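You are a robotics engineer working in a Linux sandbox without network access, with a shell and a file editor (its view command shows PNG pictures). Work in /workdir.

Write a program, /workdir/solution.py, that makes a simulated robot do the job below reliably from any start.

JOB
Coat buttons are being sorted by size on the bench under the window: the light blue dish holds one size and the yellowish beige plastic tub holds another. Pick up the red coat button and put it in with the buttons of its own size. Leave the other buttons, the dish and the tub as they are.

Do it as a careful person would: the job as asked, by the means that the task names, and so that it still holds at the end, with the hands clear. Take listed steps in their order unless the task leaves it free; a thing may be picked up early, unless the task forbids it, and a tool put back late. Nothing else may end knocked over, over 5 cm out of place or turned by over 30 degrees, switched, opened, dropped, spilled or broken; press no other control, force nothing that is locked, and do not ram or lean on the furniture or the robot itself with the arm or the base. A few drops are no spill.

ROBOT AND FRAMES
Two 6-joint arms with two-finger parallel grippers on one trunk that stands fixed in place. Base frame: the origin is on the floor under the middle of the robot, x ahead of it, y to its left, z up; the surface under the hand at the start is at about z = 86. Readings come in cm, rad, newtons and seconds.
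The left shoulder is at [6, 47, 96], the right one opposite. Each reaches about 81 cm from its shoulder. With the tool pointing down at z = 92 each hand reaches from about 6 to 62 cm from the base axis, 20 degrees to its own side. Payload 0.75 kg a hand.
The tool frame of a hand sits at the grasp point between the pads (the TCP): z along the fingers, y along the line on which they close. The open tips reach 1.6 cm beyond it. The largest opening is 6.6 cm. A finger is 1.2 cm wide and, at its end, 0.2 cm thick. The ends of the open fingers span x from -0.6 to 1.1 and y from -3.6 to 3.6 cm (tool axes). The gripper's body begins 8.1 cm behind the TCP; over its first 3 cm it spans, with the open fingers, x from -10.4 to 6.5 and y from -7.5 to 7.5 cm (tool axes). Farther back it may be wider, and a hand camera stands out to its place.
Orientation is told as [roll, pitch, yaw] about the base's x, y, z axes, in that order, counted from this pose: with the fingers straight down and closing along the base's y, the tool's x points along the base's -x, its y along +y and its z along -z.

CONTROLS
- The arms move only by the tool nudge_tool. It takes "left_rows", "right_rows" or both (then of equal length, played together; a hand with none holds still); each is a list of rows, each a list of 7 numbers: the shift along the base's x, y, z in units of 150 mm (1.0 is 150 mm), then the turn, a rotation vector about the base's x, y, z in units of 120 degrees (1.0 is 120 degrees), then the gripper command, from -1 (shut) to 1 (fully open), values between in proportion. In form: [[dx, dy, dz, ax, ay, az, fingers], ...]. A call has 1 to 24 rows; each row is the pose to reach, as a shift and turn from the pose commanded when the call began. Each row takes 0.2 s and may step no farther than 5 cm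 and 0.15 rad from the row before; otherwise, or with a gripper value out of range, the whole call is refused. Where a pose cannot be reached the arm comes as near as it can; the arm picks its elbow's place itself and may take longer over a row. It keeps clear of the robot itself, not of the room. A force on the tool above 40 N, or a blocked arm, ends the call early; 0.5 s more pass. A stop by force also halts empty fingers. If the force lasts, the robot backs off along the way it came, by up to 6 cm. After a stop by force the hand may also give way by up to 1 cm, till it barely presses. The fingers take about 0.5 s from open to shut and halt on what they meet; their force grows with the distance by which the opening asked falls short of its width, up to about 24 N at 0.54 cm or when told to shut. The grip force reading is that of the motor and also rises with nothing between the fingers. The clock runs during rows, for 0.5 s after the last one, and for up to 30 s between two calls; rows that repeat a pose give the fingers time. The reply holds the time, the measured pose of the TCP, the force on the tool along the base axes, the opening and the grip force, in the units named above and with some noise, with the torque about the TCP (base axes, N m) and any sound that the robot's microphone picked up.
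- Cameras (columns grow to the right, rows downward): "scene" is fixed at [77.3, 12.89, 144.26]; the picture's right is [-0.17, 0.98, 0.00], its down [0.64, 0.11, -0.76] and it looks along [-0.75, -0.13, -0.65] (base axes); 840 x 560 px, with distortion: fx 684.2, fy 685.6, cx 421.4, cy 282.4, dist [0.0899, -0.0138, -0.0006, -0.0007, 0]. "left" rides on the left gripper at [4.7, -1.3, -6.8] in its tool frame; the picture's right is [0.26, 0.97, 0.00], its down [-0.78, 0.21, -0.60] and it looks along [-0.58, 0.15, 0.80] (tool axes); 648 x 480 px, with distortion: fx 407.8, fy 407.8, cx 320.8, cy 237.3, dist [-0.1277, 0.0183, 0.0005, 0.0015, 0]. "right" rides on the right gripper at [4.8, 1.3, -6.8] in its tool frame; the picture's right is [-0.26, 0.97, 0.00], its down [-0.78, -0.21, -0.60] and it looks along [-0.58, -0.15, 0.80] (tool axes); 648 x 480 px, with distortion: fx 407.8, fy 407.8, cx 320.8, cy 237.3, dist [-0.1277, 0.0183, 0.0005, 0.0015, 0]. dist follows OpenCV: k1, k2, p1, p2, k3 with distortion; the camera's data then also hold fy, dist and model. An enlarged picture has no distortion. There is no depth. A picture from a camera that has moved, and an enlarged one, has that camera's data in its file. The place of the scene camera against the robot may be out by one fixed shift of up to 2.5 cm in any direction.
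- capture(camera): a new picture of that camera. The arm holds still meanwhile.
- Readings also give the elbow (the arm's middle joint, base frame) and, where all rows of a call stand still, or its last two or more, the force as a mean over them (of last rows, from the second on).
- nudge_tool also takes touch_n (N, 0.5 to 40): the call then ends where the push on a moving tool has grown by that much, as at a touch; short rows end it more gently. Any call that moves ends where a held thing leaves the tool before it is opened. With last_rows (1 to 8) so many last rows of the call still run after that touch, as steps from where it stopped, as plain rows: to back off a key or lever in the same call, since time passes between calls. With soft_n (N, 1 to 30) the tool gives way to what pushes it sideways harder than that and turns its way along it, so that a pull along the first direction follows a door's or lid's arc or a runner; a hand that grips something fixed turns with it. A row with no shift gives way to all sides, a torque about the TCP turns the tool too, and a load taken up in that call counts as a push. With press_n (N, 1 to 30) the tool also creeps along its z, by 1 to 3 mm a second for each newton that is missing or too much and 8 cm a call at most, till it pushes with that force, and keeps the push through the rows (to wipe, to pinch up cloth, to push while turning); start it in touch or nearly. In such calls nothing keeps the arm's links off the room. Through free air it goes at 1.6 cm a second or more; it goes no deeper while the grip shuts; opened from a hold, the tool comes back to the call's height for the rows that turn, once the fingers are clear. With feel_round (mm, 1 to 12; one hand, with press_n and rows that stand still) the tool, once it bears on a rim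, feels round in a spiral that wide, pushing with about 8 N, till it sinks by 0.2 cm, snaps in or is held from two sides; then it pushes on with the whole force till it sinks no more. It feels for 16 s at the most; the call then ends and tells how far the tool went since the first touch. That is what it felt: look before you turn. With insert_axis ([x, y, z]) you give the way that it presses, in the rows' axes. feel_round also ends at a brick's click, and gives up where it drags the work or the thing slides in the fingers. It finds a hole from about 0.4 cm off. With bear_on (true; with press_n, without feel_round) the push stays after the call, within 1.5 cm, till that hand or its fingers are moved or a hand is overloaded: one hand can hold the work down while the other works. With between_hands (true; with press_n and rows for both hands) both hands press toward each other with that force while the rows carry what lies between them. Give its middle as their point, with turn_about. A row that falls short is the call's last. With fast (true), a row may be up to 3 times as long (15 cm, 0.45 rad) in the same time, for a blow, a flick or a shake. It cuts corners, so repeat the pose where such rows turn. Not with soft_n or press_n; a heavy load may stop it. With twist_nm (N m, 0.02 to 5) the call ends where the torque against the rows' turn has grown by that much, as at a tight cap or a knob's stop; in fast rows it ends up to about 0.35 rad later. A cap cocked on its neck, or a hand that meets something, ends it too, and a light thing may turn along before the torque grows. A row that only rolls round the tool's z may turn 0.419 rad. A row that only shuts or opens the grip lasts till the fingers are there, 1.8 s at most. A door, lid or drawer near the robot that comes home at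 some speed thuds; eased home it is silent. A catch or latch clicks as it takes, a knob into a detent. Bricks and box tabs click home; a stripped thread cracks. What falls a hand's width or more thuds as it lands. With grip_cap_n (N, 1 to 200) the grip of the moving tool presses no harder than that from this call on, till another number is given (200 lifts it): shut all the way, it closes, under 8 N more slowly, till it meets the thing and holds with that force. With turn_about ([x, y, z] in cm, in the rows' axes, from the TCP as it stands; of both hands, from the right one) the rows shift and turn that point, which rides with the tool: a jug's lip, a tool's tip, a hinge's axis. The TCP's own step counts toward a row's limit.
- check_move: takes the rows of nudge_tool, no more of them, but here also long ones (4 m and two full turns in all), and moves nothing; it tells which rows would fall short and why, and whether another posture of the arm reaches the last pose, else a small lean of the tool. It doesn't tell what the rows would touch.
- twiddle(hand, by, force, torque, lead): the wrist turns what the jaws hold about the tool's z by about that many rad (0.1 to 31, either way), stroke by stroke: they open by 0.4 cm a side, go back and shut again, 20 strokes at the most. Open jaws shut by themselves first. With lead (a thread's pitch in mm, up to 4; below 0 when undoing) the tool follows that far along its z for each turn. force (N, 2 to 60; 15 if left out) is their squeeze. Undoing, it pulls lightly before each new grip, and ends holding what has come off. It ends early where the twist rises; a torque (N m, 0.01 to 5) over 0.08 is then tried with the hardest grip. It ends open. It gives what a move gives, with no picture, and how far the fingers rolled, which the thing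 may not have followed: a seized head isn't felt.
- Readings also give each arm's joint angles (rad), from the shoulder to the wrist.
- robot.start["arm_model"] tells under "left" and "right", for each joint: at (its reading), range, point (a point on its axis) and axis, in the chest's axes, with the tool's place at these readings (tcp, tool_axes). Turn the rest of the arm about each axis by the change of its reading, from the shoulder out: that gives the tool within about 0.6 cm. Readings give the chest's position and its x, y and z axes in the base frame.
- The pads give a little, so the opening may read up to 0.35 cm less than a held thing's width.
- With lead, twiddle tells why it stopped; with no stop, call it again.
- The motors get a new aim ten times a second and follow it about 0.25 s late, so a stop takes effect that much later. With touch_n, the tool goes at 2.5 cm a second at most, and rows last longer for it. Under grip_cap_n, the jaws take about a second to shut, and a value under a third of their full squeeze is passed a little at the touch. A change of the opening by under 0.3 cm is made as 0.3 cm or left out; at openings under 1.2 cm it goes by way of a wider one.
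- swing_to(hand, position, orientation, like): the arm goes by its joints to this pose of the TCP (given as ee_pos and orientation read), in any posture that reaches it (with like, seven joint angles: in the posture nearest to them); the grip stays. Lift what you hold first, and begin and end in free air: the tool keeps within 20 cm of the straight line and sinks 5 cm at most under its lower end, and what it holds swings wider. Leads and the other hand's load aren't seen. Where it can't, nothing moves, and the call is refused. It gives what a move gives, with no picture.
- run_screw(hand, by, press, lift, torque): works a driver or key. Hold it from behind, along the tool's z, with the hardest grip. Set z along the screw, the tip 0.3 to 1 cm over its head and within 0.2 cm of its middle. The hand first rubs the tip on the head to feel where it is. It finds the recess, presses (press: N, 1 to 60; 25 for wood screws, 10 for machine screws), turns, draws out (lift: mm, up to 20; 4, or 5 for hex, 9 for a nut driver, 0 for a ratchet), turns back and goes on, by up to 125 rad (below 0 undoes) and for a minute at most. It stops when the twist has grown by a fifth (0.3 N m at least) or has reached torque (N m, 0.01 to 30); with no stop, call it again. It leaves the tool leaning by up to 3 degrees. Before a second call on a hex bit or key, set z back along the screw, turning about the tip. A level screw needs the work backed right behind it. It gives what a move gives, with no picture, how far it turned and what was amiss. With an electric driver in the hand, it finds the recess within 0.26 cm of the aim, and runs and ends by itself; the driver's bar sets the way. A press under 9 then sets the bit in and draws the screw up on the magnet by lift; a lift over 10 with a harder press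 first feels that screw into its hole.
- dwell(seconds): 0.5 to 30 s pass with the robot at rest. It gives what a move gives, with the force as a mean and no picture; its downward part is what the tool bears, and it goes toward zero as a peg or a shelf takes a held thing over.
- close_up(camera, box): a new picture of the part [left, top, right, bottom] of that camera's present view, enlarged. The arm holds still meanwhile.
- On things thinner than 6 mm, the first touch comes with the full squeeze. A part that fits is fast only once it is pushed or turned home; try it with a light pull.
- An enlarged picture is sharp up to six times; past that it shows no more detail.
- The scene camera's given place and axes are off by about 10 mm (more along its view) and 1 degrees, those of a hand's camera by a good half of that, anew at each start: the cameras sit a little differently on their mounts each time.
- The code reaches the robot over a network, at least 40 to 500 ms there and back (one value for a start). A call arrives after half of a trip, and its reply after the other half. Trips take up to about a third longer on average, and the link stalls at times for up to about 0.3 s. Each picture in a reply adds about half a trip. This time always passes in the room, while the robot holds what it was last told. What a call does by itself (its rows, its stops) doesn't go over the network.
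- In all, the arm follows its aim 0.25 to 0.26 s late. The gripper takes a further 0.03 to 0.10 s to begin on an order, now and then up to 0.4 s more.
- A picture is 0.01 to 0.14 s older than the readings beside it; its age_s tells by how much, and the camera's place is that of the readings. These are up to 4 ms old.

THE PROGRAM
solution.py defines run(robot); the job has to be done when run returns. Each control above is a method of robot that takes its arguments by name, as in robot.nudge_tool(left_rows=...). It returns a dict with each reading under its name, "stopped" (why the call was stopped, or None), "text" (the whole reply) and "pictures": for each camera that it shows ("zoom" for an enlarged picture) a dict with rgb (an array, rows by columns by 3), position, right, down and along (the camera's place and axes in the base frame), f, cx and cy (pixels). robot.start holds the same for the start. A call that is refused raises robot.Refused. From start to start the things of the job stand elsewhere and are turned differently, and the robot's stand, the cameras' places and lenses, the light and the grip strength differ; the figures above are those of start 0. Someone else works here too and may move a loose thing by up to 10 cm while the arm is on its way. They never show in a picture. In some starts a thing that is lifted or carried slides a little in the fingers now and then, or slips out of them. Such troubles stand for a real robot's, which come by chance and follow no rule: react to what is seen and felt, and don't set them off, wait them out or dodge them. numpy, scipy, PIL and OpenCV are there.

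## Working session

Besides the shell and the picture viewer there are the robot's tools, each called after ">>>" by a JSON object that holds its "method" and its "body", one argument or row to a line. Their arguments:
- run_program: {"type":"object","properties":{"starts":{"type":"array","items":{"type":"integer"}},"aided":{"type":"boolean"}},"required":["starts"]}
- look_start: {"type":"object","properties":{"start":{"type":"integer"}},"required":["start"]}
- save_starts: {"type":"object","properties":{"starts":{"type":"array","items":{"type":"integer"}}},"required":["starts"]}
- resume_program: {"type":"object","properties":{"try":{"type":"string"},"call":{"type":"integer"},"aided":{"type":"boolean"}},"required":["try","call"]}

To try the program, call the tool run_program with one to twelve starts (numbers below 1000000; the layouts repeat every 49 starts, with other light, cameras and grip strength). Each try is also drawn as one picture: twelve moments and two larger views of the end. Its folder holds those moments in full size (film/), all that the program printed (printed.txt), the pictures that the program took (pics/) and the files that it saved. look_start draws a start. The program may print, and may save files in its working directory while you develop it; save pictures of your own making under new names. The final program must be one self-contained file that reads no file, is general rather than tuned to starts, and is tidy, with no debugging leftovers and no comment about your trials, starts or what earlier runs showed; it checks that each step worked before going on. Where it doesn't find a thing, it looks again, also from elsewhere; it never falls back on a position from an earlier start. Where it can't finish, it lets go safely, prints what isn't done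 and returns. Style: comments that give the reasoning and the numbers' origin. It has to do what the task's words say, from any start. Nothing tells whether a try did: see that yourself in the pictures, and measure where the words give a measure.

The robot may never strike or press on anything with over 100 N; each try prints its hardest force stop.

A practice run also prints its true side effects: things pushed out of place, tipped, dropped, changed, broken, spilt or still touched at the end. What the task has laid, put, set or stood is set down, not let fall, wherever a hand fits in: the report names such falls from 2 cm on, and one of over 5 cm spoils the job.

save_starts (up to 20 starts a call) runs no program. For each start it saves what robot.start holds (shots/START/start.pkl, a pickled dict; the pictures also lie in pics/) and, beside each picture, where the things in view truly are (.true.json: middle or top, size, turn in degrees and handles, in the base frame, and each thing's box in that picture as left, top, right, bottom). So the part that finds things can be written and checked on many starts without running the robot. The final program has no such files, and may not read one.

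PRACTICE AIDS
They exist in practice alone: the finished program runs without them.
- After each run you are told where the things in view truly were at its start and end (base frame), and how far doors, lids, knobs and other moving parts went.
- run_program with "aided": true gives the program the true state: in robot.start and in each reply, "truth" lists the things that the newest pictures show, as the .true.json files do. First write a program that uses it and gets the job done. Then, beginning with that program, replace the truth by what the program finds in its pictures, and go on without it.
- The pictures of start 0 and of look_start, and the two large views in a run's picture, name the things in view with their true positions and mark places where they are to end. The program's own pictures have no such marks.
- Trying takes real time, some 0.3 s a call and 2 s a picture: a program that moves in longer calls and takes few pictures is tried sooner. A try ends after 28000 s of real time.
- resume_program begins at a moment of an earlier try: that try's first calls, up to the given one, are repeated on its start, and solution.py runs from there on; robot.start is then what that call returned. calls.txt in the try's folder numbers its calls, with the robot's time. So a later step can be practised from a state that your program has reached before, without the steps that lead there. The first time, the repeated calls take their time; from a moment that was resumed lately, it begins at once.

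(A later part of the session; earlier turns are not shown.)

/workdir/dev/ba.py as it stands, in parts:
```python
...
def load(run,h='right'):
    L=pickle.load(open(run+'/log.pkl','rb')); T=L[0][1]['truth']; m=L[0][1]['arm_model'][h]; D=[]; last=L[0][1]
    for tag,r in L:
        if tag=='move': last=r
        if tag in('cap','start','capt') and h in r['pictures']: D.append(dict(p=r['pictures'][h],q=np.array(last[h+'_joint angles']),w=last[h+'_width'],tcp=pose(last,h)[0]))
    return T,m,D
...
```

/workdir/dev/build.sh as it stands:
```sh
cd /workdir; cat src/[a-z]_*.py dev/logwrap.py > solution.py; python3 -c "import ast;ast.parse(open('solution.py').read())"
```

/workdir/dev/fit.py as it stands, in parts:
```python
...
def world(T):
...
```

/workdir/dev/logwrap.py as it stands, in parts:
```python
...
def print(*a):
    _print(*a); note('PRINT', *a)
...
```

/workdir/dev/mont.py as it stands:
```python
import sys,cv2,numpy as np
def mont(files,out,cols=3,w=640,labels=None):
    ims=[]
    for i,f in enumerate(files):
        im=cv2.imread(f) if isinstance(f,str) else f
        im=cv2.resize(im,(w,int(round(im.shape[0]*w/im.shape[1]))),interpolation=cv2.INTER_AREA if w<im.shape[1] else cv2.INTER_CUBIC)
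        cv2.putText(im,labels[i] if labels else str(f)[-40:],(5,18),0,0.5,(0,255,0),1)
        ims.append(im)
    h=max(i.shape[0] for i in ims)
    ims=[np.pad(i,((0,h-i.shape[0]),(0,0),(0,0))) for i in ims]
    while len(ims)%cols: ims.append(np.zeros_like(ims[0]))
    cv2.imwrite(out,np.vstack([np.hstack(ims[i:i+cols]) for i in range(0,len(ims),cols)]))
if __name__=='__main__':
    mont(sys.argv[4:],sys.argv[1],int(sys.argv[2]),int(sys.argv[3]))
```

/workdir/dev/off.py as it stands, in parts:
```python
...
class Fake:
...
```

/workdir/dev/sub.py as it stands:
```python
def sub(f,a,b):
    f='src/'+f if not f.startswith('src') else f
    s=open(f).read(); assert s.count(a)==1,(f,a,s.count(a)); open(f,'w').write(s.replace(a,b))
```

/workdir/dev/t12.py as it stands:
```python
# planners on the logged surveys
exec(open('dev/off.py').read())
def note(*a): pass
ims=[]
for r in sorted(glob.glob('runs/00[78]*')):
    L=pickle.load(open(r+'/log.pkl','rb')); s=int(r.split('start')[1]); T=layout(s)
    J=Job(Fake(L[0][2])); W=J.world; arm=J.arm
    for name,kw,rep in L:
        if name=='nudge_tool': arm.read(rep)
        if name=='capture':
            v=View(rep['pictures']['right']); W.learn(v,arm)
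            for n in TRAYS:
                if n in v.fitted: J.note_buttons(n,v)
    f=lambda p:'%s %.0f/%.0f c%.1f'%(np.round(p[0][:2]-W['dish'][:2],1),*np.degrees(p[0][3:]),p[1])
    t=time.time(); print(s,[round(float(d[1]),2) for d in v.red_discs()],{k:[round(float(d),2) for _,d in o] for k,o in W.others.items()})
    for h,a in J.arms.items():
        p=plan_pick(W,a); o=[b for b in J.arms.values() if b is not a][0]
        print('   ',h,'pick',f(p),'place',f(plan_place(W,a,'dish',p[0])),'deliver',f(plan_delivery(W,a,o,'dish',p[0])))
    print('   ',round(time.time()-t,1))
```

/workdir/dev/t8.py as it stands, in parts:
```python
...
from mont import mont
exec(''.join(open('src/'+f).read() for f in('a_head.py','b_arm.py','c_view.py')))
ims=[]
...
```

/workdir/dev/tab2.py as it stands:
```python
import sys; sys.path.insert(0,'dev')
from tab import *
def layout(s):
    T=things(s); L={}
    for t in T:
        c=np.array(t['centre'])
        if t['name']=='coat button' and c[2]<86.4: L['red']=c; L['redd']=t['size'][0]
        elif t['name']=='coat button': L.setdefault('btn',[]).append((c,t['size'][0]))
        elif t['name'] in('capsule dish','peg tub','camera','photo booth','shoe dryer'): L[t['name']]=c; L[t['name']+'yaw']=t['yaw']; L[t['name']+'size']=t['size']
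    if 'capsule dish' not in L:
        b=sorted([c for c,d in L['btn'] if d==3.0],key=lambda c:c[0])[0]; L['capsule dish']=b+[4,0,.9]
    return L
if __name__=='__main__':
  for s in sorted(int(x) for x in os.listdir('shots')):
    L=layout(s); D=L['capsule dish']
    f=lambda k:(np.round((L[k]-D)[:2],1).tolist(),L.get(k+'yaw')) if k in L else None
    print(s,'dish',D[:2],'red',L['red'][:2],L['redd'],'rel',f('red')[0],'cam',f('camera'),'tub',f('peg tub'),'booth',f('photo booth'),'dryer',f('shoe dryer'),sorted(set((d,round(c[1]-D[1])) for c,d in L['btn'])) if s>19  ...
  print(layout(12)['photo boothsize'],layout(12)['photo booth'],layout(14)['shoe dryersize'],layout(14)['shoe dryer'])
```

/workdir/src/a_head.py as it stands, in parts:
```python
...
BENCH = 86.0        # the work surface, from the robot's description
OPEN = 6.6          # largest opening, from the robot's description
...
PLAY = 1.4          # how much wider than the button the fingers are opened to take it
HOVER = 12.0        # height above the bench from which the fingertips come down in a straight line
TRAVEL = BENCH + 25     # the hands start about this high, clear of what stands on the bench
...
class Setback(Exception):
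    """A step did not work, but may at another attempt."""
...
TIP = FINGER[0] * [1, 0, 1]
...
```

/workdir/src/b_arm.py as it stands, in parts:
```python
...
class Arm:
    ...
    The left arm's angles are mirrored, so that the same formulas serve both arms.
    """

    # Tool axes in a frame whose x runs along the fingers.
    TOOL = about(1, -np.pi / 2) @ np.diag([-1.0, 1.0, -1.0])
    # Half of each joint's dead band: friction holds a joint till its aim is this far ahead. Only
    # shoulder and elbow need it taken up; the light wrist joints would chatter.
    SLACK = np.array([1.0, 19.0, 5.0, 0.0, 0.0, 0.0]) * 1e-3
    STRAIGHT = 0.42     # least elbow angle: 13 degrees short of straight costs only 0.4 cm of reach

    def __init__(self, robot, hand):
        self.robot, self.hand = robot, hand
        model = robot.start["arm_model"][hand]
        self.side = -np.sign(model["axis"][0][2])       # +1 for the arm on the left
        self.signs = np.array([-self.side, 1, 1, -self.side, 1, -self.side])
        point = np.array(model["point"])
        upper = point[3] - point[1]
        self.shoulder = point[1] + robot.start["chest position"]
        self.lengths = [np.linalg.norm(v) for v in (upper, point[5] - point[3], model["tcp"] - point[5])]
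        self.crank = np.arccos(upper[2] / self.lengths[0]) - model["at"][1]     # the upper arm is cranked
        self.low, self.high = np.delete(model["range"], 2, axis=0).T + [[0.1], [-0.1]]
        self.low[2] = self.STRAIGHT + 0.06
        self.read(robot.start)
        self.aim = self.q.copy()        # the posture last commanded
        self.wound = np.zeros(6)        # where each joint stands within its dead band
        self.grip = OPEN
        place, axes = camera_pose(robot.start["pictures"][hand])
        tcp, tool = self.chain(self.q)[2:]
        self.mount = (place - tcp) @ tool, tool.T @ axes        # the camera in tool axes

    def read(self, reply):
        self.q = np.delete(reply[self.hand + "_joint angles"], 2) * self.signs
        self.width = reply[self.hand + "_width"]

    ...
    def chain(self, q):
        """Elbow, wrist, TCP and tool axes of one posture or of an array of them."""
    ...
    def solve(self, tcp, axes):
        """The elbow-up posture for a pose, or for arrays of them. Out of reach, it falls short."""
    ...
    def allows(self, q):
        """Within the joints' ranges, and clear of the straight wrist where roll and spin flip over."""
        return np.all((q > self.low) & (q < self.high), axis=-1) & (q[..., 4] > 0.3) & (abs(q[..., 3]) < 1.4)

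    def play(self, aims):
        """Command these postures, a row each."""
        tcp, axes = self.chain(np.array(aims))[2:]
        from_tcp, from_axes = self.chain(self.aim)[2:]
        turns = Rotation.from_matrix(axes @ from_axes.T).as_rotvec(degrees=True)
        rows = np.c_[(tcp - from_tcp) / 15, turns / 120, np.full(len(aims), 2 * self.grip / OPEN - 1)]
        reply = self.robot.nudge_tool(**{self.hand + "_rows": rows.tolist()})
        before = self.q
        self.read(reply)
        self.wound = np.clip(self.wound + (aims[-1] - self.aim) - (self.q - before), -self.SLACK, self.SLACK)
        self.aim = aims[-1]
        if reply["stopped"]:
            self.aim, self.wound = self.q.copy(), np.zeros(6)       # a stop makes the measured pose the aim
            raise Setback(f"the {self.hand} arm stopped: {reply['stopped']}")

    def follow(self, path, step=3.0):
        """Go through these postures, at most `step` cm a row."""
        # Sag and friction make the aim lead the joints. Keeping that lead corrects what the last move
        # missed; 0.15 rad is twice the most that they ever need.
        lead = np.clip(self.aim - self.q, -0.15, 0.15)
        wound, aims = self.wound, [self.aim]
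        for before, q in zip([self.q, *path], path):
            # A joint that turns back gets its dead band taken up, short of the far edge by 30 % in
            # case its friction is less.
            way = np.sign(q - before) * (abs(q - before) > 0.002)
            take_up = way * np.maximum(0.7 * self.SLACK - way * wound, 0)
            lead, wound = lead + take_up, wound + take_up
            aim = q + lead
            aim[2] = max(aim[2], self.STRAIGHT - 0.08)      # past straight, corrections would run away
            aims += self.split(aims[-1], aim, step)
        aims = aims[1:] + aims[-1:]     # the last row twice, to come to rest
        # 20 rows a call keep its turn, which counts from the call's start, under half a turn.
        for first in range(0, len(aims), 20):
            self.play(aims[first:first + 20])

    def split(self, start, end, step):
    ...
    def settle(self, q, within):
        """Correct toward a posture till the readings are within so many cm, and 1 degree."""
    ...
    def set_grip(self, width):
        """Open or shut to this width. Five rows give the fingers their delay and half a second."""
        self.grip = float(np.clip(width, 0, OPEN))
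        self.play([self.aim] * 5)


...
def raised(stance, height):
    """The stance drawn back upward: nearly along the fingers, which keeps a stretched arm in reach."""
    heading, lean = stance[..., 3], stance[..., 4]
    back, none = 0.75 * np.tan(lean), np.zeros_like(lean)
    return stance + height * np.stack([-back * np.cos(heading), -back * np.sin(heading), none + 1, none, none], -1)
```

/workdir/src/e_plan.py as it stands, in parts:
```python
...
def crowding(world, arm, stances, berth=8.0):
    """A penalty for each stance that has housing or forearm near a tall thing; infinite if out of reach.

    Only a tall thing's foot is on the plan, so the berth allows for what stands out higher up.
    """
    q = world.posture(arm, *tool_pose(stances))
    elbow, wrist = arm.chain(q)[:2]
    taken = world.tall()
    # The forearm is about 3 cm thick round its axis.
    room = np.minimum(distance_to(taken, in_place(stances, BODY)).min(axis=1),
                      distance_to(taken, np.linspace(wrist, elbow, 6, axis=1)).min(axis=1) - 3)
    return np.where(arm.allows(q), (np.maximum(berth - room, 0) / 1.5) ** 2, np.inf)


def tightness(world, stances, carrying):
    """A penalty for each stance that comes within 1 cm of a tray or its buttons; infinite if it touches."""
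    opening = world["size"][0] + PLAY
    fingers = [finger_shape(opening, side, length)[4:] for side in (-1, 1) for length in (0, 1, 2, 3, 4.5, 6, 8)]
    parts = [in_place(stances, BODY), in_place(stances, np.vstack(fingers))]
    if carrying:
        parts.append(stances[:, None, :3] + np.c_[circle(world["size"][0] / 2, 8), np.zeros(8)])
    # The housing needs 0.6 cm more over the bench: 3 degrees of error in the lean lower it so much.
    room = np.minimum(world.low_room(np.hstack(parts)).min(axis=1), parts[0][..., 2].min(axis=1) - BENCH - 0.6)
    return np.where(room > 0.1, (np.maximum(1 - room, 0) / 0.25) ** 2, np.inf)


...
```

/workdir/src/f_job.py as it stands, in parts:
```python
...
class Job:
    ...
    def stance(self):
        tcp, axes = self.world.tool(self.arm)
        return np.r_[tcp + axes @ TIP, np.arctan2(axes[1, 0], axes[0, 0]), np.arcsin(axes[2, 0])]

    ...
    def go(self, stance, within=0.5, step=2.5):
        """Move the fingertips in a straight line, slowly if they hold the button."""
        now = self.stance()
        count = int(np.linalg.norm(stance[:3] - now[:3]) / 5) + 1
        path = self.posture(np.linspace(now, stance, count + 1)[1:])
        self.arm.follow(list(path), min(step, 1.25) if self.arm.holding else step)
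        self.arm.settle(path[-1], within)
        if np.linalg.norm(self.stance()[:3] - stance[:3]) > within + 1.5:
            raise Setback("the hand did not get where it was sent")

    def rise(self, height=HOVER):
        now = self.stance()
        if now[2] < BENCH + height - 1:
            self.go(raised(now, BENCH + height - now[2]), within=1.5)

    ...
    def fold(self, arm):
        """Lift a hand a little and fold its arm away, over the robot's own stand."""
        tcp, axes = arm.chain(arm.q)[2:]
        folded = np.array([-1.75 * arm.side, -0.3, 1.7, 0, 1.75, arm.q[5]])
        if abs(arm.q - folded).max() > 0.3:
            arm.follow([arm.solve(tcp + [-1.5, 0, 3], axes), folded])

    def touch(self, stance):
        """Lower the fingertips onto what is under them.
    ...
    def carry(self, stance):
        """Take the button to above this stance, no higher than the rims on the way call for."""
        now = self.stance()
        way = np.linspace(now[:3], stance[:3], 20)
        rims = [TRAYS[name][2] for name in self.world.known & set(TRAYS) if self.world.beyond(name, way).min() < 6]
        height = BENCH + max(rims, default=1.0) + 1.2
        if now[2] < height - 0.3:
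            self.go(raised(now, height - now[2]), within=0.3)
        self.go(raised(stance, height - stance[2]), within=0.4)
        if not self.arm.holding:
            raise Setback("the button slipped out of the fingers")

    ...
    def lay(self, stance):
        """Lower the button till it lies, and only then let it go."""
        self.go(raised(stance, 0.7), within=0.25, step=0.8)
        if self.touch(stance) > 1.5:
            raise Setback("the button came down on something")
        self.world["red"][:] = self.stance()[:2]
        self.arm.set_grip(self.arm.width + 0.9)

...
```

View /workdir/runs/011_start64/film.png

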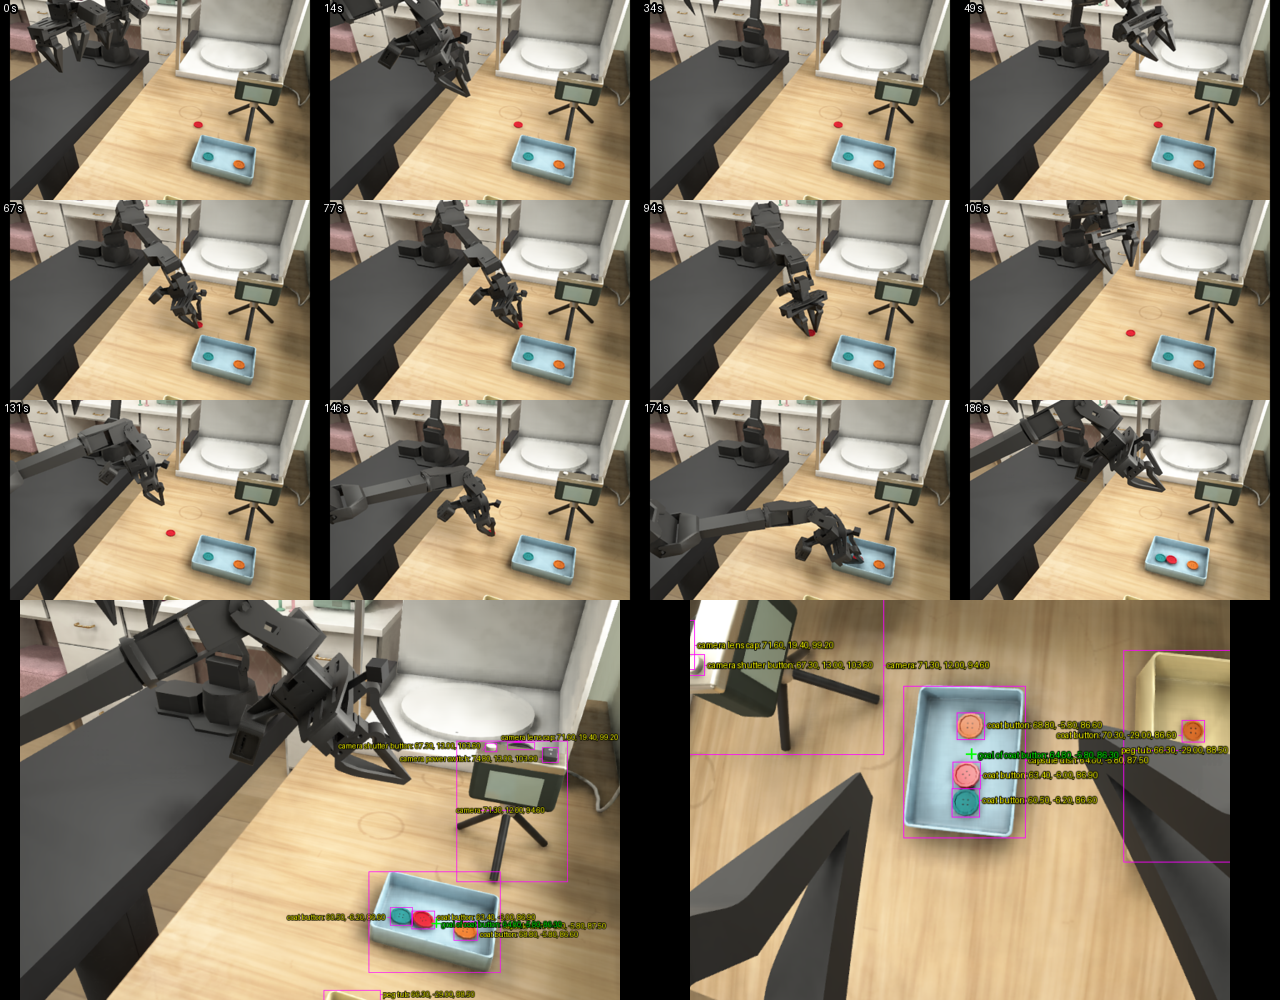

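```bash
cd /workdir; grep -v "anew" runs/011_start64/out.txt | cut -c1-150; sed -i 's/    s%=49/    s=s if s==64 else s%49/' dev/clear.py; python3 dev/clear.py runs/011*
cat > dev/calls.py <<'E'
exec(open('dev/off.py').read())
def note(*a): pass
r=sys.argv[1]; lo,hi=int(sys.argv[2]),int(sys.argv[3])
L=pickle.load(open(r+'/log.pkl','rb')); J=Job(Fake(L[0][2]))
for i,(name,kw,rep) in enumerate(L):
    if name=='nudge_tool':
        h=list(kw)[0][:-5]; a=J.arms[h]; a.read(rep); t,R=a.chain(a.q)[2:]
        rows=np.array(list(kw.values())[0])
        if lo<=i<=hi: print(i,h[0],len(rows),'cmd',rows[-1,:3]*15,'tip',t+R@TIP,'hd/ln %.2f %.2f'%(np.arctan2(R[1,0],R[0,0]),np.arcsin(R[2,0])),'q',a.q,'F',np.round(rep[h+'_force']),'w',a.width,'STOP' if rep['stopped'] else '')
    elif lo<=i<=hi: print(i,name)
E
```

```text
   call 7
   fits right fin+147/0.79/0 tub-250/0.44/3 red+26/1.00/0
look ['fingers', 'red'] [ 49.6  -14.85 110.98   0.38   0.5 ] [55.84  9.81] [2.87]
   call 9
   fits right fin+147/0.97/0 dis+193/1.00/1 red-
look ['dish', 'fingers'] [ 60.04  -9.65 111.79   0.37   0.78] [56.21  8.66] [2.8]
   call 12
   fits right fin+147/0.88/0 dis+128/0.98/2 tub+272/1.00/0 red-
look ['dish', 'fingers', 'tub'] [ 64.67 -32.65 111.07   0.08   0.59] [56.84  8.07] [2.79]
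   call 14
   fits right fin+147/0.98/0 dis+153/0.99/3 tub- red+26/1.00/0
look ['dish', 'fingers', 'red'] [ 51.29   1.12 112.11   0.53   0.82] [57.6   7.36] [2.78]
PRINT The red button is 2.9 cm across; 2.9 cm in the dish, 2.1 cm in the tub
arms inf 36.16
PRINT Trying again: the left arm stopped: stopped in row 3 (left hand): the force on the tool passed its limit at 40 N (the readings are from after th
   call 22
   fits left fin+171/0.95/1 dis+135/1.00/7 tub- red-26/0.62/5 red-26/0.62/5 red+26/1.00/1
look ['dish', 'fingers', 'red'] [ 55.34  12.02 110.73  -0.43   0.59] [56.93  7.79] [2.81]
arms 32.69 inf
pick [56.93  7.79 86.    0.04  0.45] 3.17
   call 24
   fits left fin+172/1.00/0 dis+96/1.00/2 tub- red+50/1.00/2
look ['dish', 'fingers', 'red'] [52.55  8.23 97.92  0.04  0.45] [56.77  7.87] [2.83]
   call 27
   fits left fin+121/0.98/0 dis+86/1.00/2 tub- red+74/1.00/2
look ['dish', 'fingers', 'red'] [54.73  7.92 91.17  0.06  0.44] [56.62  7.96] [2.83]
   call 31
   fits left fin+121/0.98/0 dis+43/0.93/1 tub- red+103/0.96/1
look ['dish', 'fingers', 'red'] [56.12  8.07 87.51  0.05  0.45] [56.55  8.02] [2.83]
touch [ 0.06 -0.1   0.62 -0.    0.01] 1
touch [-0.07  0.09  0.26  0.   -0.  ] 0
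touch [ 0.   -0.    0.23  0.   -0.  ] 1
touch [ 0.   -0.    0.11  0.    0.  ] 0
touch [-0.02 -0.04  0.05 -0.    0.  ] 1
touch [ 0.01 -0.07  0.06 -0.    0.  ] 2
   call 42
   fits left fin+121/0.98/0 dis- tub- red+122/0.76/0
look ['fingers', 'red'] [56.54  8.   86.1   0.04  0.46] [56.55  8.  ] [2.83]
offset 0.01 0. 0.06
grip 2.83
lay [50.    1.   86.   -0.51  0.31] 29.5
touch [ 0.04  0.04  0.45  0.   -0.  ] 0
touch [ 0.08 -0.23  0.35 -0.    0.  ] 0
touch [-0.03 -0.07  0.16 -0.    0.01] 0
touch [-0.13  0.11  0.1  -0.   -0.  ] 1
touch [-0.1   0.08  0.11 -0.    0.  ] 2
PRINT Trying again: the left arm stopped: stopped in row 3 (left hand): the force on the tool passed its limit at 40 N (the readings are from after th
   call 62
   fits left fin+172/1.00/0 dis+86/1.00/0 tub- red+26/1.00/4
look ['dish', 'fingers', 'red'] [ 49.31   4.98 110.58  -0.51   0.58] [49.8   1.14] [2.82]
arms 27.3 22.25
   call 67
   fits right fin+147/0.98/0 dis+188/1.00/1 tub+45/0.82/1 red+26/1.00/3
look ['dish', 'fingers', 'red', 'tub'] [ 59.52 -10.56 112.52   0.3    0.78] [49.68  1.  ] [2.82]
   call 71
   fits right fin+147/1.00/0 dis+119/1.00/1 tub- red+26/1.00/2
look ['dish', 'fingers', 'red'] [ 48.81  -3.3  110.86   0.54   0.58] [49.67  0.99] [2.82]
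pick [49.67  0.99 86.    0.53  0.35] 0.06
   call 73
   fits right fin+147/1.00/0 dis- tub- red+50/1.00/1
look ['fingers', 'red'] [46.83 -0.76 98.77  0.53  0.37] [49.7  1. ] [2.82]
   call 76
   fits right fin+138/1.00/1 dis- tub- red+72/1.00/3
look ['fingers', 'red'] [47.98  0.52 90.9   0.53  0.35] [49.73  1.  ] [2.82]
   call 82
   fits right fin+138/1.00/0 dis- tub- red+98/1.00/2
look ['fingers', 'red'] [49.37  0.87 87.51  0.53  0.35] [49.73  0.96] [2.82]
touch [ 0.09  0.05  0.45 -0.    0.  ] 0
touch [ 0.03 -0.03  0.27 -0.   -0.  ] 0
touch [-0.02 -0.05  0.06  0.   -0.  ] 0
touch [-0.   -0.01  0.04  0.01  0.01] 1
touch [ 0.02 -0.04 -0.02  0.    0.01] 2
   call 90
   fits right fin+137/0.99/0 dis- tub- red+99/0.97/3
look ['fingers', 'red'] [49.66  1.   86.06  0.54  0.36] [49.72  0.93] [2.82]
offset 0.02 -0.09 -0.02
grip 2.88
lay [65.55 -4.79 86.4   0.42  0.7 ] 18.72
   call 96
   fits right fin+130/0.85/0 dis+220/1.00/6 tub-
look ['dish', 'fingers'] [63.56 -5.61 90.32  0.43  0.7 ] [49.62  0.89] [2.82]
touch [-0.09  0.02  0.53  0.01 -0.  ] 1
touch [ 0.11 -0.    0.41 -0.   -0.01] 0
touch [ 0.14 -0.07  0.3   0.    0.01] 0
touch [ 0.07 -0.03  0.25 -0.    0.  ] 1
touch [0.05 0.04 0.26 0.   0.  ] 2
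   call 111
   fits right fin+147/0.98/0 dis-195/1.00/46 dis-195/1.00/46 dis+198/1.00/0 tub+42/0.86/0 red- red- red+26/1.00/0
look ['dish', 'fingers', 'red', 'tub'] [ 59.51 -10.32 111.52   0.33   0.77] [63.42 -6.11] [2.82]
PRINT The red button lies in the dish.
runs/011_start64 body/booth? 0.0@21l fing/booth? 3.0@21l wrist/booth? 3.5@21l fore/booth? 3.6@21l fing/dryer 4.6@10r
```

```bash
cd /workdir; python3 dev/calls.py runs/011_start64 14 24 | cut -c1-210; python3 dev/calls.py runs/011_start64 54 68| cut -c1-210;  python3 dev/calls.py runs/011_start64 90 111| cut -c1-210; python3 - <<'E'
import pickle
L=pickle.load(open('/workdir/runs/011_start64/log.pkl','rb'))
for i,(n,k,r) in enumerate(L):
    if r.get('stopped'): print(i,r['text'][:900]); print([ [round(x,3) for x in row] for row in list(k.values())[0][:4]])
E
```

```text
14 capture
15 r 20 cmd [-44.99 -16.53  -1.63] tip [  4.73 -15.22 109.94] hd/ln 1.25 0.12 q [ 1.64 -0.2   1.6  -0.04  1.62 -2.76] F [ 0. 14.  6.] w 6.6 
16 r 4 cmd [-3.32 -6.58 -2.  ] tip [  1.29 -21.91 108.26] hd/ln 1.37 0.00 q [ 1.76 -0.33  1.78 -0.01  1.69 -2.76] F [-1. 12.  5.] w 6.6 
17 l 20 cmd [0. 0. 0.] tip [  1.11  21.64 110.48] hd/ln 0.11 -0.01 q [-1.74 -0.3   1.68 -0.02  1.78  1.29] F [  4.  10. -12.] w 6.6 
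18 l 20 cmd [ 13.33 -14.98   1.68] tip [ 14.61   6.73 111.89] hd/ln -0.96 0.29 q [-1.43  0.02  1.32  0.14  1.55  2.69] F [ -2.  15. -10.] w 6.6 
19 l 16 cmd [41.16 -2.67 -0.08] tip [ 56.72   3.32 111.8 ] hd/ln -0.44 0.89 q [-0.82  0.65  0.6   0.39  1.08  2.7 ] F [-22.  24. -13.] w 6.6 
20 l 3 cmd [-0.06  0.32  1.56] tip [ 57.34   3.17 111.21] hd/ln -0.43 0.90 q [-0.81  0.65  0.63  0.38  1.03  2.7 ] F [ 4. -6.  5.] w 6.6 STOP
21 l 4 cmd [-1.6   8.4   0.64] tip [ 55.69  11.21 110.51] hd/ln -0.35 0.62 q [-0.69  0.57  0.66  0.2   1.33  2.81] F [ 25. -22.  12.] w 6.6 
22 capture
23 l 7 cmd [ -2.54  -5.02 -14.66] tip [52.47  7.1  98.05] hd/ln 0.11 0.49 q [-0.83  0.73  0.75  0.38  1.35  2.18] F [ 5. -4.  6.] w 6.6 
24 capture
54 l 5 cmd [0. 0. 0.] tip [49.59 -0.21 86.09] hd/ln -0.45 0.36 q [-0.87  0.93  0.74  0.15  1.15  2.69] F [-20.  21.   1.] w 3.63 
55 l 8 cmd [-2.51  1.49 14.  ] tip [47.59  1.24 97.1 ] hd/ln -0.44 0.34 q [-0.88  0.81  0.58  0.15  1.44  2.7 ] F [ -3.   3. -10.] w 3.61 
56 l 3 cmd [-0.41  0.06  0.96] tip [47.17  1.12 98.69] hd/ln -0.45 0.36 q [-0.89  0.78  0.6   0.15  1.43  2.7 ] F [-8. 10. -6.] w 3.61 STOP
57 l 5 cmd [0. 0. 0.] tip [47.19  1.1  98.77] hd/ln -0.44 0.37 q [-0.89  0.78  0.6   0.15  1.43  2.7 ] F [-4.  4. -2.] w 6.6 
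58 l 5 cmd [-1.76  1.28  6.98] tip [ 45.51   2.32 105.96] hd/ln -0.43 0.38 q [-0.9   0.78  0.35  0.15  1.66  2.71] F [-9. 12. -8.] w 6.6 
59 l 3 cmd [-0.02  0.04 -1.22] tip [ 45.59   2.24 103.28] hd/ln -0.45 0.35 q [-0.9   0.76  0.48  0.15  1.59  2.71] F [ 10. -12.   1.] w 6.6 
60 l 3 cmd [ 0.08 -0.11 -0.22] tip [ 45.43   2.33 105.04] hd/ln -0.43 0.37 q [-0.9   0.76  0.41  0.15  1.64  2.71] F [-18.  23. -12.] w 6.6 
61 l 4 cmd [2.96 2.07 7.53] tip [ 49.21   3.68 110.84] hd/ln -0.44 0.62 q [-0.86  0.57  0.64  0.22  1.34  2.75] F [ 23. -27.  17.] w 6.6 
62 capture
63 l 20 cmd [-44.21  13.32  -0.98] tip [  4.08  17.11 111.77] hd/ln -1.25 0.09 q [-1.66 -0.22  1.57  0.03  1.72  2.74] F [ -1. -14.   8.] w 6.6 
64 l 3 cmd [-2.26  4.13 -1.22] tip [  1.68  21.63 110.62] hd/ln -1.34 0.02 q [-1.74 -0.32  1.7   0.01  1.75  2.74] F [ -0. -13.   9.] w 6.6 
65 r 20 cmd [41.59 17.31  4.6 ] tip [ 43.24  -4.07 112.5 ] hd/ln 0.52 0.59 q [ 0.93  0.4   0.86 -0.2   1.33 -2.76] F [-13. -16. -10.] w 6.6 
66 r 7 cmd [15.62 -6.66 -0.23] tip [ 59.2 -10.6 112.3] hd/ln 0.28 0.77 q [ 0.68  0.63  0.56 -0.25  1.23 -2.77] F [-14. -12.  -7.] w 6.6 
67 capture
68 r 6 cmd [-9.76  7.93 -2.69] tip [ 49.65  -2.97 109.49] hd/ln 0.50 0.57 q [ 0.84  0.67  0.49 -0.16  1.43 -2.83] F [5. 4. 5.] w 6.6 
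90 capture
91 r 5 cmd [0. 0. 0.] tip [49.57  0.63 86.07] hd/ln 0.50 0.33 q [ 0.85  0.95  0.68 -0.08  1.19 -2.78] F [-18. -22.   1.] w 2.88 
92 r 6 cmd [-0.95 -0.47  5.49] tip [48.77 -0.04 88.5 ] hd/ln 0.51 0.31 q [ 0.86  0.91  0.68 -0.09  1.25 -2.78] F [15. 17. -4.] w 2.88 
93 r 3 cmd [-0.27  0.02  1.62] tip [48.63 -0.04 90.1 ] hd/ln 0.51 0.32 q [ 0.86  0.88  0.69 -0.08  1.26 -2.78] F [24. 28.  2.] w 2.69 
94 r 17 cmd [14.25 -6.73 -1.62] tip [62.82 -6.24 90.97] hd/ln 0.36 0.69 q [ 0.66  0.87  0.8  -0.19  0.8  -2.78] F [-20. -15.   0.] w 2.69 
95 r 3 cmd [ 0.68 -0.16 -0.91] tip [63.67 -6.41 90.15] hd/ln 0.37 0.69 q [ 0.65  0.91  0.75 -0.18  0.81 -2.79] F [-24. -17.  -3.] w 2.69 
96 capture
97 r 6 cmd [ 1.74  0.6  -2.93] tip [65.33 -5.78 87.42] hd/ln 0.37 0.69 q [ 0.64  1.04  0.59 -0.17  0.84 -2.81] F [-26. -19.   0.] w 2.69 
98 r 3 cmd [-0.06  0.03  1.35] tip [65.42 -5.82 87.36] hd/ln 0.35 0.69 q [ 0.64  1.04  0.59 -0.17  0.83 -2.8 ] F [11. 10.  1.] w 2.69 
99 r 3 cmd [-0.26 -0.02 -0.43] tip [65.21 -5.94 86.82] hd/ln 0.35 0.69 q [ 0.64  1.03  0.62 -0.18  0.81 -2.79] F [25. 20.  2.] w 2.69 
100 r 3 cmd [ 0.3   0.25 -1.88] tip [65.46 -5.63 86.77] hd/ln 0.37 0.68 q [ 0.64  1.07  0.54 -0.16  0.86 -2.82] F [-26. -20.   2.] w 2.69 
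101 r 3 cmd [ 0.09 -0.02 -0.2 ] tip [65.65 -5.64 86.64] hd/ln 0.36 0.68 q [ 0.64  1.1   0.49 -0.17  0.89 -2.81] F [-24. -19.   1.] w 2.69 
102 r 3 cmd [-0.12 -0.03  0.49] tip [65.7  -5.74 86.54] hd/ln 0.36 0.69 q [ 0.64  1.07  0.57 -0.17  0.83 -2.81] F [24. 18.  6.] w 2.69 
103 r 3 cmd [-0.2   0.04 -1.25] tip [65.62 -5.68 86.48] hd/ln 0.36 0.68 q [ 0.64  1.08  0.53 -0.17  0.86 -2.81] F [-2. -2.  8.] w 2.69 
104 r 3 cmd [0.07 0.11 1.45] tip [65.6  -5.62 86.49] hd/ln 0.36 0.69 q [ 0.64  1.08  0.54 -0.17  0.85 -2.81] F [ 1. -1.  2.] w 2.69 
105 r 5 cmd [0. 0. 0.] tip [65.49 -5.55 86.39] hd/ln 0.37 0.69 q [ 0.65  1.08  0.55 -0.17  0.84 -2.81] F [7. 5. 2.] w 3.59 
106 r 7 cmd [-7.48 -3.32 10.88] tip [58.14 -8.77 95.38] hd/ln 0.37 0.65 q [ 0.68  0.62  1.09 -0.19  0.8  -2.77] F [20. 16. -2.] w 3.59 
107 r 3 cmd [0.55 0.2  2.42] tip [58.59 -8.6  97.27] hd/ln 0.37 0.67 q [ 0.68  0.62  1.04 -0.19  0.83 -2.77] F [ 4.  3. -6.] w 3.59 
108 r 5 cmd [0. 0. 0.] tip [58.59 -8.51 97.42] hd/ln 0.37 0.67 q [ 0.68  0.62  1.04 -0.19  0.83 -2.78] F [ 1.  1. -7.] w 6.58 
109 r 5 cmd [-4.61 -1.92  6.84] tip [ 54.67 -10.14 105.13] hd/ln 0.37 0.68 q [ 0.7   0.43  1.1  -0.18  0.95 -2.78] F [18. 14.  3.] w 6.58 
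110 r 4 cmd [ 5.45 -0.24  4.29] tip [ 59.44 -10.47 111.46] hd/ln 0.29 0.75 q [ 0.67  0.64  0.56 -0.22  1.22 -2.79] F [-23. -17. -14.] w 6.58 
111 capture
20 time_s: 50.3
left_ee_pos: [56.2, 3.59, 112.41]
left_orientation: [-0.029, 0.904, 2.711]
left_force: [4.4, -5.7, 4.8]
left_moment: [0.06, 0.21, 0.01]
left_width: 6.6
left_grasp_force: 0.0
left_joint angles: [0.808, 0.653, 0.0, 0.63, -0.38, 1.031, -2.697]
left_elbow: [21.79, 30.42, 116.22]
right_ee_pos: [1.27, -21.91, 109.9]
right_orientation: [0.007, 0.002, -1.766]
right_force: [-0.8, -2.2, -1.5]
right_moment: [0.25, -0.04, 0.03]
right_width: 6.6
right_grasp_force: 0.0
right_joint angles: [1.763, -0.335, 0.0, 1.787, -0.007, 1.689, -2.756]
right_elbow: [6.79, -51.19, 126.3]
left joints allow a turn about the tool's z of: [0.349, -5.76]
chest position: [0.01, -0.01, 96.01]
chest axes: [[1.0, 0.0, 0.0], [0.0, 1.0, 0.0], [0.0, 0.0, 1.0]]
stops so far: 1, the hardest at 40 N
stopped in row 3 (left hand): the force on the tool passed its limit at 40 N (the readings are from after the stop); the
[[-0.001, 0.01, 0.052, -0.011, -0.007, -0.002, 1.0], [-0.004, 0.021, 0.104, -0.022, -0.014, -0.004, 1.0], [-0.004, 0.021, 0.104, -0.022, -0.014, -0.004, 1.0]]
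56 time_s: 101.1
left_ee_pos: [46.83, 1.33, 100.32]
left_orientation: [0.007, 0.363, 2.699]
left_force: [-7.5, 9.5, -5.9]
left_moment: [-0.29, -0.23, -0.08]
left_width: 3.61
left_grasp_force: 0.1
left_joint angles: [0.89, 0.778, 0.0, 0.599, -0.15, 1.433, -2.702]
left_elbow: [21.91, 27.42, 113.19]
right_ee_pos: [1.28, -21.9, 109.89]
right_orientation: [0.007, -0.002, -1.768]
right_force: [1.1, -2.0, -3.0]
right_moment: [0.23, 0.02, -0.04]
right_width: 6.6
right_grasp_force: 0.1
right_joint angles: [1.761, -0.333, 0.0, 1.785, -0.007, 1.693, -2.756]
right_elbow: [6.8, -51.09, 126.3]
left joints allow a turn about the tool's z of: [0.349, -5.76]
chest position: [0.01, -0.01, 96.01]
chest axes: [[1.0, 0.0, 0.0], [0.0, 1.0, 0.0], [0.0, 0.0, 1.0]]
stops so far: 2, the hardest at 40 N
stopped in row 3 (left hand): the force on the tool passed its limit at 40 N (the readings are from after the stop)
[[-0.013, 0.001, 0.032, -0.003, -0.003, -0.001, 0.094], [-0.028, 0.004, 0.064, -0.007, -0.006, -0.003, 0.094], [-0.028, 0.004, 0.064, -0.007, -0.006, -0.003, 0.094]]
```

```bash
cd /workdir; ls runs/011_start64/pics/*.png runs/011_start64/film | tail -22; P=($(ls runs/011_start64/pics/*right.png | tail -3)); F=($(ls runs/011_start64/film/*.png | tail -5)); python3 dev/mont.py dev/m1.png 3 600 ${P[@]} ${F[@]:0:3}
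```

```text
runs/011_start64/pics/086_right.png
runs/011_start64/pics/090_right.png
runs/011_start64/pics/093_right.png
runs/011_start64/pics/096_right.png
runs/011_start64/pics/103_right.png
runs/011_start64/pics/112_right.png
runs/011_start64/pics/120_right.png
runs/011_start64/pics/137_right.png

runs/011_start64/film:
00_0s.png
01_14s.png
02_34s.png
03_49s.png
04_67s.png
05_77s.png
06_94s.png
07_105s.png
08_131s.png
09_146s.png
10_174s.png
11_186s.png
```

View /workdir/dev/m1.png

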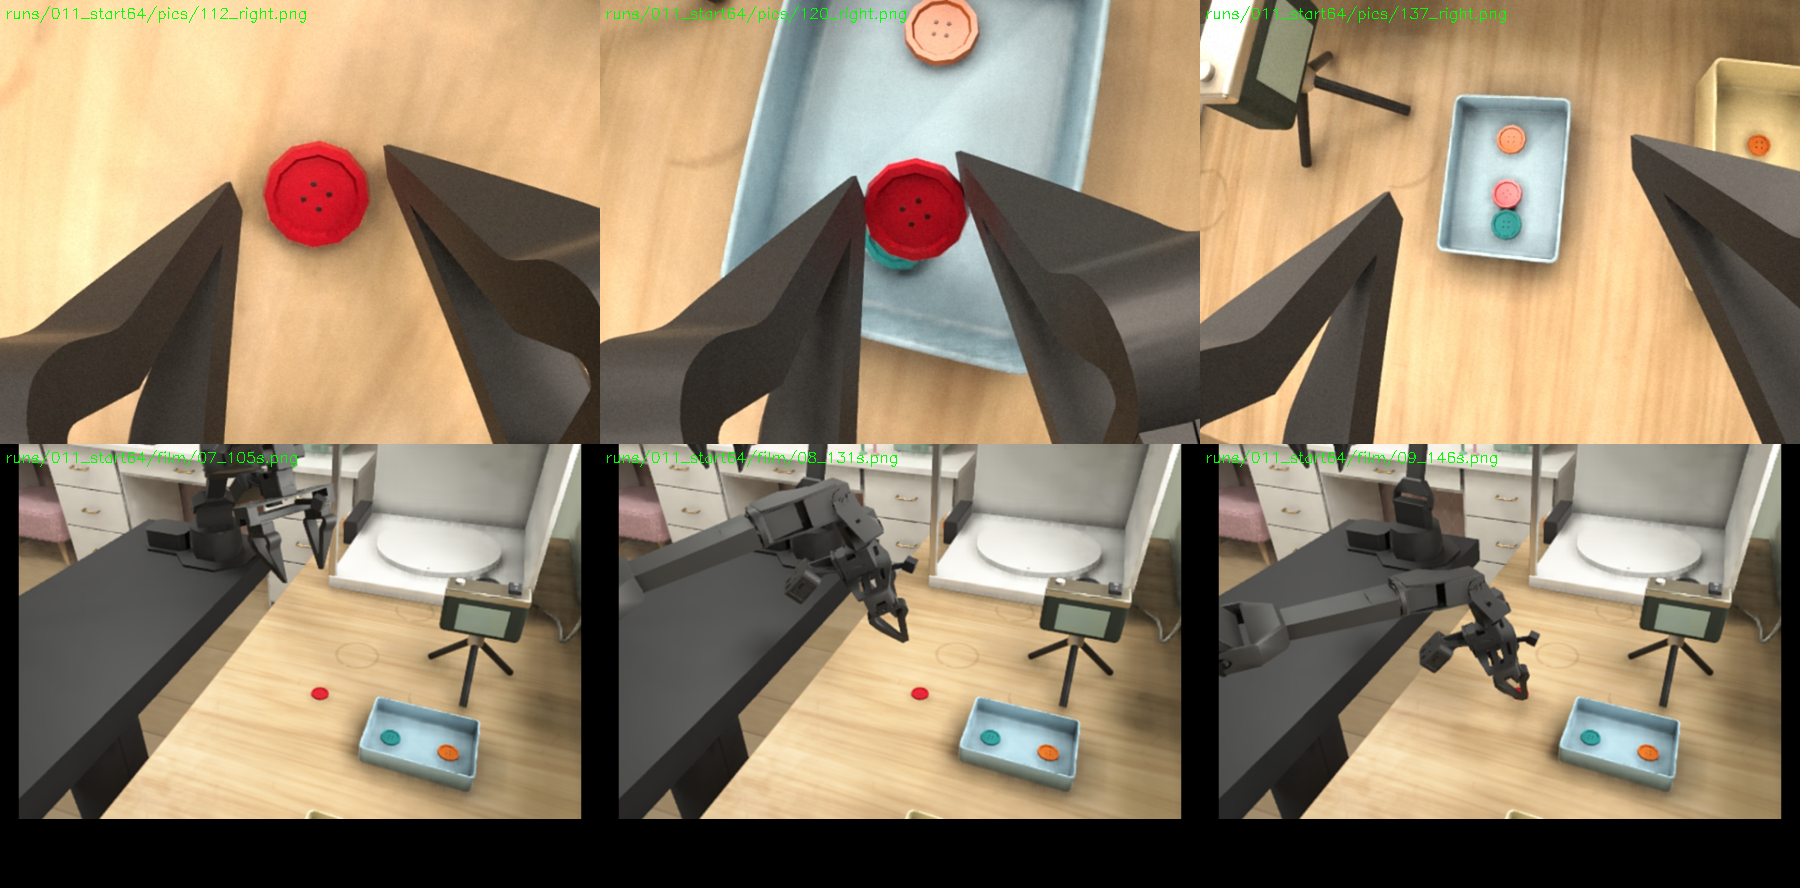

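```bash
cd /workdir; cat > dev/force.py <<'E'
import pickle,glob,sys,numpy as np
B=[.3,.5,.6,.7,.8,.9,1.0,1.2,1.5,3]
print(' '*26,B)
for r in sys.argv[1:]:
    try: L=pickle.load(open(r+'/log.pkl','rb'))
    except Exception: continue
    for h in('left','right'):
        d=np.array([(rep[h+'_joint angles'][3],np.linalg.norm(rep[h+'_force'])) for n,k,rep in L if n=='nudge_tool' and h+'_rows' in k])
        if len(d)>6: print('%-20s %5s'%(r,h),[int(d[(d[:,0]>a)&(d[:,0]<=b),1].max(initial=0)) for a,b in zip(B,B[1:])],'stops',[round(rep[h+'_joint angles'][3],2) for n,k,rep in L if rep.get('stopped') and h+'_rows' in k])
E
python3 dev/force.py runs/0*
```

```text
                           [0.3, 0.5, 0.6, 0.7, 0.8, 0.9, 1.0, 1.2, 1.5, 3]Traceback (most recent call last):
  File "/workdir/dev/force.py", line 8, in <module>
    d=np.array([(rep[h+'_joint angles'][3],np.linalg.norm(rep[h+'_force'])) for n,k,rep in L if n=='nudge_tool' and h+'_rows' in k])
                                                                                ^^^^^^^
ValueError: not enough values to unpack (expected 3, got 2)
```

```bash
cd /workdir; python3 dev/force.py runs/00[789]* runs/01*
```

```text
                           [0.3, 0.5, 0.6, 0.7, 0.8, 0.9, 1.0, 1.2, 1.5, 3]
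runs/009_start6      right [0, 34, 35, 21, 29, 25, 23, 18, 14] stops []
runs/010_start25      left [0, 0, 0, 0, 0, 0, 25, 22, 16] stops []
runs/010_start25     right [0, 30, 34, 27, 28, 28, 0, 0, 16] stops []
runs/011_start64      left [31, 34, 39, 35, 33, 0, 0, 18, 16] stops [0.63, 0.6]
runs/011_start64     right [30, 35, 36, 29, 25, 26, 25, 0, 15] stops []
```

```bash
cd /workdir; python3 - <<'E'
exec(open('dev/sub.py').read())
sub('b_arm.py','''    STRAIGHT = 0.42     # least elbow angle: 13 degrees short of straight costs only 0.4 cm of reach
''','''    STRAIGHT = 0.42     # least elbow angle: 13 degrees short of straight costs only 0.4 cm of reach
    # A straighter elbow levers up the joints' friction, which can then pass for a force of 40 N.
    BENT = 1.0
''')
sub('b_arm.py','''        self.grip = OPEN
''','''        self.grip = OPEN
        self.stops = 0                  # calls in a row that a force has ended
''')
sub('b_arm.py','''        """Command these postures, a row each."""''','''        """Command these postures, a row each. False if friction has cut the move short."""''')
sub('b_arm.py','''        if reply["stopped"]:
            self.aim, self.wound = self.q.copy(), np.zeros(6)       # a stop makes the measured pose the aim
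            raise Setback(f"the {self.hand} arm stopped: {reply['stopped']}")
''','''        self.stops = self.stops + 1 if reply["stopped"] else 0
        if self.stops:
            note("STOP", self.q, reply["stopped"])
            self.aim, self.wound = self.q.copy(), np.zeros(6)       # a stop makes the measured pose the aim
            if self.q[2] > self.BENT or self.stops > 3:
                raise Setback(f"the {self.hand} arm was {reply['stopped']}")
        return not self.stops
''')
sub('b_arm.py','''            self.play(aims[first:first + 20])
''','''            if not self.play(aims[first:first + 20]):
                break
''')
sub('b_arm.py','''    """The stance drawn back upward: nearly along the fingers, which keeps a stretched arm in reach."""
    heading, lean = stance[..., 3], stance[..., 4]
    back, none = 0.75 * np.tan(lean), np.zeros_like(lean)
    return stance + height * np.stack([-back * np.cos(heading), -back * np.sin(heading), none + 1, none, none], -1)
''','''    """The stance lifted, and drawn back as far as a swing about the shoulder does: this keeps it in reach."""
    z, heading, lean = np.moveaxis(stance[..., 2:], -1, 0)
    # The wrist is 23 cm behind the tips and, on a stretched arm, 58 cm from the shoulder at z = 96.
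    wrist = z + 23 * np.cos(lean) - 96
    back, none = ((wrist + height) ** 2 - wrist ** 2) / (2 * 58), np.zeros_like(z)
    return stance + np.stack([-back * np.cos(heading), -back * np.sin(heading), none + height, none, none], -1)
''')
sub('e_plan.py','''    """A penalty for each stance that has housing or forearm near a tall thing; infinite if out of reach.

    Only a tall thing's foot is on the plan, so the berth allows for what stands out higher up.
    """''','''    """A penalty for each stance: for a stretched arm, and for housing or forearm near a tall thing.

    Only a tall thing's foot is on the plan, so the berth allows for what stands out higher up.
    Out of reach, the penalty is infinite.
    """''')
sub('e_plan.py','''    return np.where(arm.allows(q), (np.maximum(berth - room, 0) / 1.5) ** 2, np.inf)
''','''    penalty = (np.maximum(berth - room, 0) / 1.5) ** 2 + (np.maximum(arm.BENT - q[:, 2], 0) / 0.3) ** 2
    return np.where(arm.allows(q), penalty, np.inf)
''')
sub('e_plan.py','''    opening = world["size"][0] + PLAY
''','''    opening = world["size"][0] + (RELEASE if carrying else PLAY)
''')
sub('a_head.py','''HOVER = 12.0 ''','''RELEASE = 0.9       # and to let it go: the pads' give of 0.35 cm, and 0.3 cm a side
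HOVER = 12.0 ''')
s=open('src/f_job.py').read().replace("self.arm.width + 0.9","self.arm.width + RELEASE"); open('src/f_job.py','w').write(s)
sub('f_job.py','''        now = self.stance()
        if now[2] < BENCH + height - 1:
            self.go(raised(now, BENCH + height - now[2]), within=1.5)
''','''        """Lift the fingertips to this height above the bench, if they are lower."""
        # The joints don't set off together, so a long move would begin by scraping along the bottom.
        if self.stance()[2] < BENCH + 1.5:
            self.go(raised(self.stance(), 1.5), step=0.6)
        now = self.stance()
        if now[2] < BENCH + height - within:
            self.go(raised(now, BENCH + height - now[2]), within)
''')
sub('f_job.py','def rise(self, height=HOVER):','def rise(self, height=HOVER, within=1.5):')
sub('f_job.py','''        now = self.stance()
        way = np.linspace(now[:3], stance[:3], 20)
''','''        way = np.linspace(self.stance()[:3], stance[:3], 20)
''')
sub('f_job.py','''        height = BENCH + max(rims, default=1.0) + 1.2
        if now[2] < height - 0.3:
            self.go(raised(now, height - now[2]), within=0.3)
        self.go(raised(stance, height - stance[2]), within=0.4)
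''','''        height = max(rims, default=1.0) + 1.2
        self.rise(height, within=0.3)
        self.go(raised(stance, BENCH + height - stance[2]), within=0.4)
''')
sub('f_job.py','''            arm.follow([arm.solve(tcp + [-1.5, 0, 3], axes), folded])
''','''            arm.follow([arm.solve(tcp + [-1.5, 0, 3], axes), folded])
            arm.settle(folded, 3.0)
''')
E
grep -n "def settle" -A10 src/b_arm.py; python3 dev/t12.py
```

```text
127:    def settle(self, q, within):
128-        """Correct toward a posture till the readings are within so many cm, and 1 degree."""
129-        tcp, axes = self.chain(q)[2:]
130-        for _ in range(6):
131-            now_tcp, now_axes = self.chain(self.q)[2:]
132-            if np.linalg.norm(tcp - now_tcp) < within and np.linalg.norm(axes - now_axes) < 0.025:
133-                return
134-            self.follow([q])
135-
136-    def set_grip(self, width):
137-        """Open or shut to this width. Five rows give the fingers their delay and half a second."""
12 [2.93] {'dish': [2.91, 3.0], 'tub': [2.08, 2.15]}
    left pick [-17.8  15.4] -30/18 c6.6 place [ 0. -1.] -20/20 c5.9 deliver [ 0. -1.] -20/20 c5.9
    right pick [-17.8  15.4] 61/32 c5.1 place [0. 0.] 35/22 c0.9 deliver [0. 0.] 35/22 c0.9
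    2.3
25 [2.93] {'dish': [2.84, 3.02], 'tub': [2.1, 2.11]}
    left pick [-6.7 14.9] 9/32 c10.7 place [-1. -2.] -32/32 c9.4 deliver [-1. -2.] -32/32 c9.4
    right pick [-6.7 14.9] 42/36 c6.6 place [0. 0.] 36/22 c0.5 deliver [0. 0.] 36/22 c0.5
    3.3
3 [2.9] {'dish': [2.88, 3.02], 'tub': [2.16, 2.17]}
    left pick [-9.5 15.9] 0/28 c10.3 place [-0.9 -2. ] -32/30 c11.7 deliver [-0.9 -2. ] -32/30 c11.7
    right pick [-9.5 15.9] 45/26 c1.9 place [0. 0.] 34/22 c1.3 deliver [0. 0.] 34/22 c1.3
    2.9
33 [3.0] {'dish': [2.9, 3.01], 'tub': [2.13, 2.14]}
    left pick [-9.7 11.7] -34/18 c4.3 place [-1. -2.] -46/20 c12.0 deliver [-1. -2.] -46/20 c12.0
    right pick [-9.7 11.7] 41/20 c0.3 place [0. 0.] 32/24 c0.9 deliver [0. 0.] 32/24 c0.9
    3.2
36 [2.9] {'dish': [2.89, 2.87], 'tub': [2.09, 2.06]}
    left pick [-9.9 15.2] 6/28 c7.9 place [ 0. -1.] -24/26 c7.6 deliver [ 0. -1.] -24/26 c7.6
    right pick [-9.9 15.2] 105/16 cinf place [-5.  -3.1] 93/16 cinf deliver [-5.  -3.1] 93/16 cinf
    1.6
5 [2.95] {'dish': [2.9, 2.98], 'tub': [2.16, 2.17]}
    left pick [-9.8 15.1] -9/34 c11.4 place [ 0. -1.] -24/30 c9.6 deliver [ 0. -1.] -24/30 c9.6
    right pick [-9.8 15.1] 43/22 c1.2 place [ 0. -1.] 36/18 c0.5 deliver [ 0. -1.] 36/18 c0.5
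    3.2
6 [2.93] {'dish': [2.89, 2.99], 'tub': [2.11, 2.18]}
    left pick [-12.9   5.5] -40/18 c0.0 place [-1. -2.] -35/30 c7.9 deliver [-1. -2.] -35/30 c7.9
    right pick [-12.9   5.5] 42/18 c0.0 place [0. 0.] 34/22 c0.7 deliver [0. 0.] 34/22 c0.7
    2.0
64 [2.91] {'dish': [2.62, 2.89], 'tub': [2.12, 2.06]}
    left pick [-9.9 12.6] -3/30 c4.5 place [-5. -3.] -90/16 cinf deliver [-19.4   8.5] -29/18 c34.5
    right pick [-9.9 12.6] 92/16 cinf place [-5. -3.] 80/16 cinf deliver [-5. -3.] 80/16 cinf
    1.4
```

```bash
cd /workdir; python3 - <<'E'
exec(open('dev/sub.py').read())
sub('b_arm.py','''        self.play([self.aim] * 5)
''','''        while not self.play([self.aim] * 5):
            pass        # a stop halts the fingers too
''')
E
bash dev/build.sh
```

```text
(no output)
```

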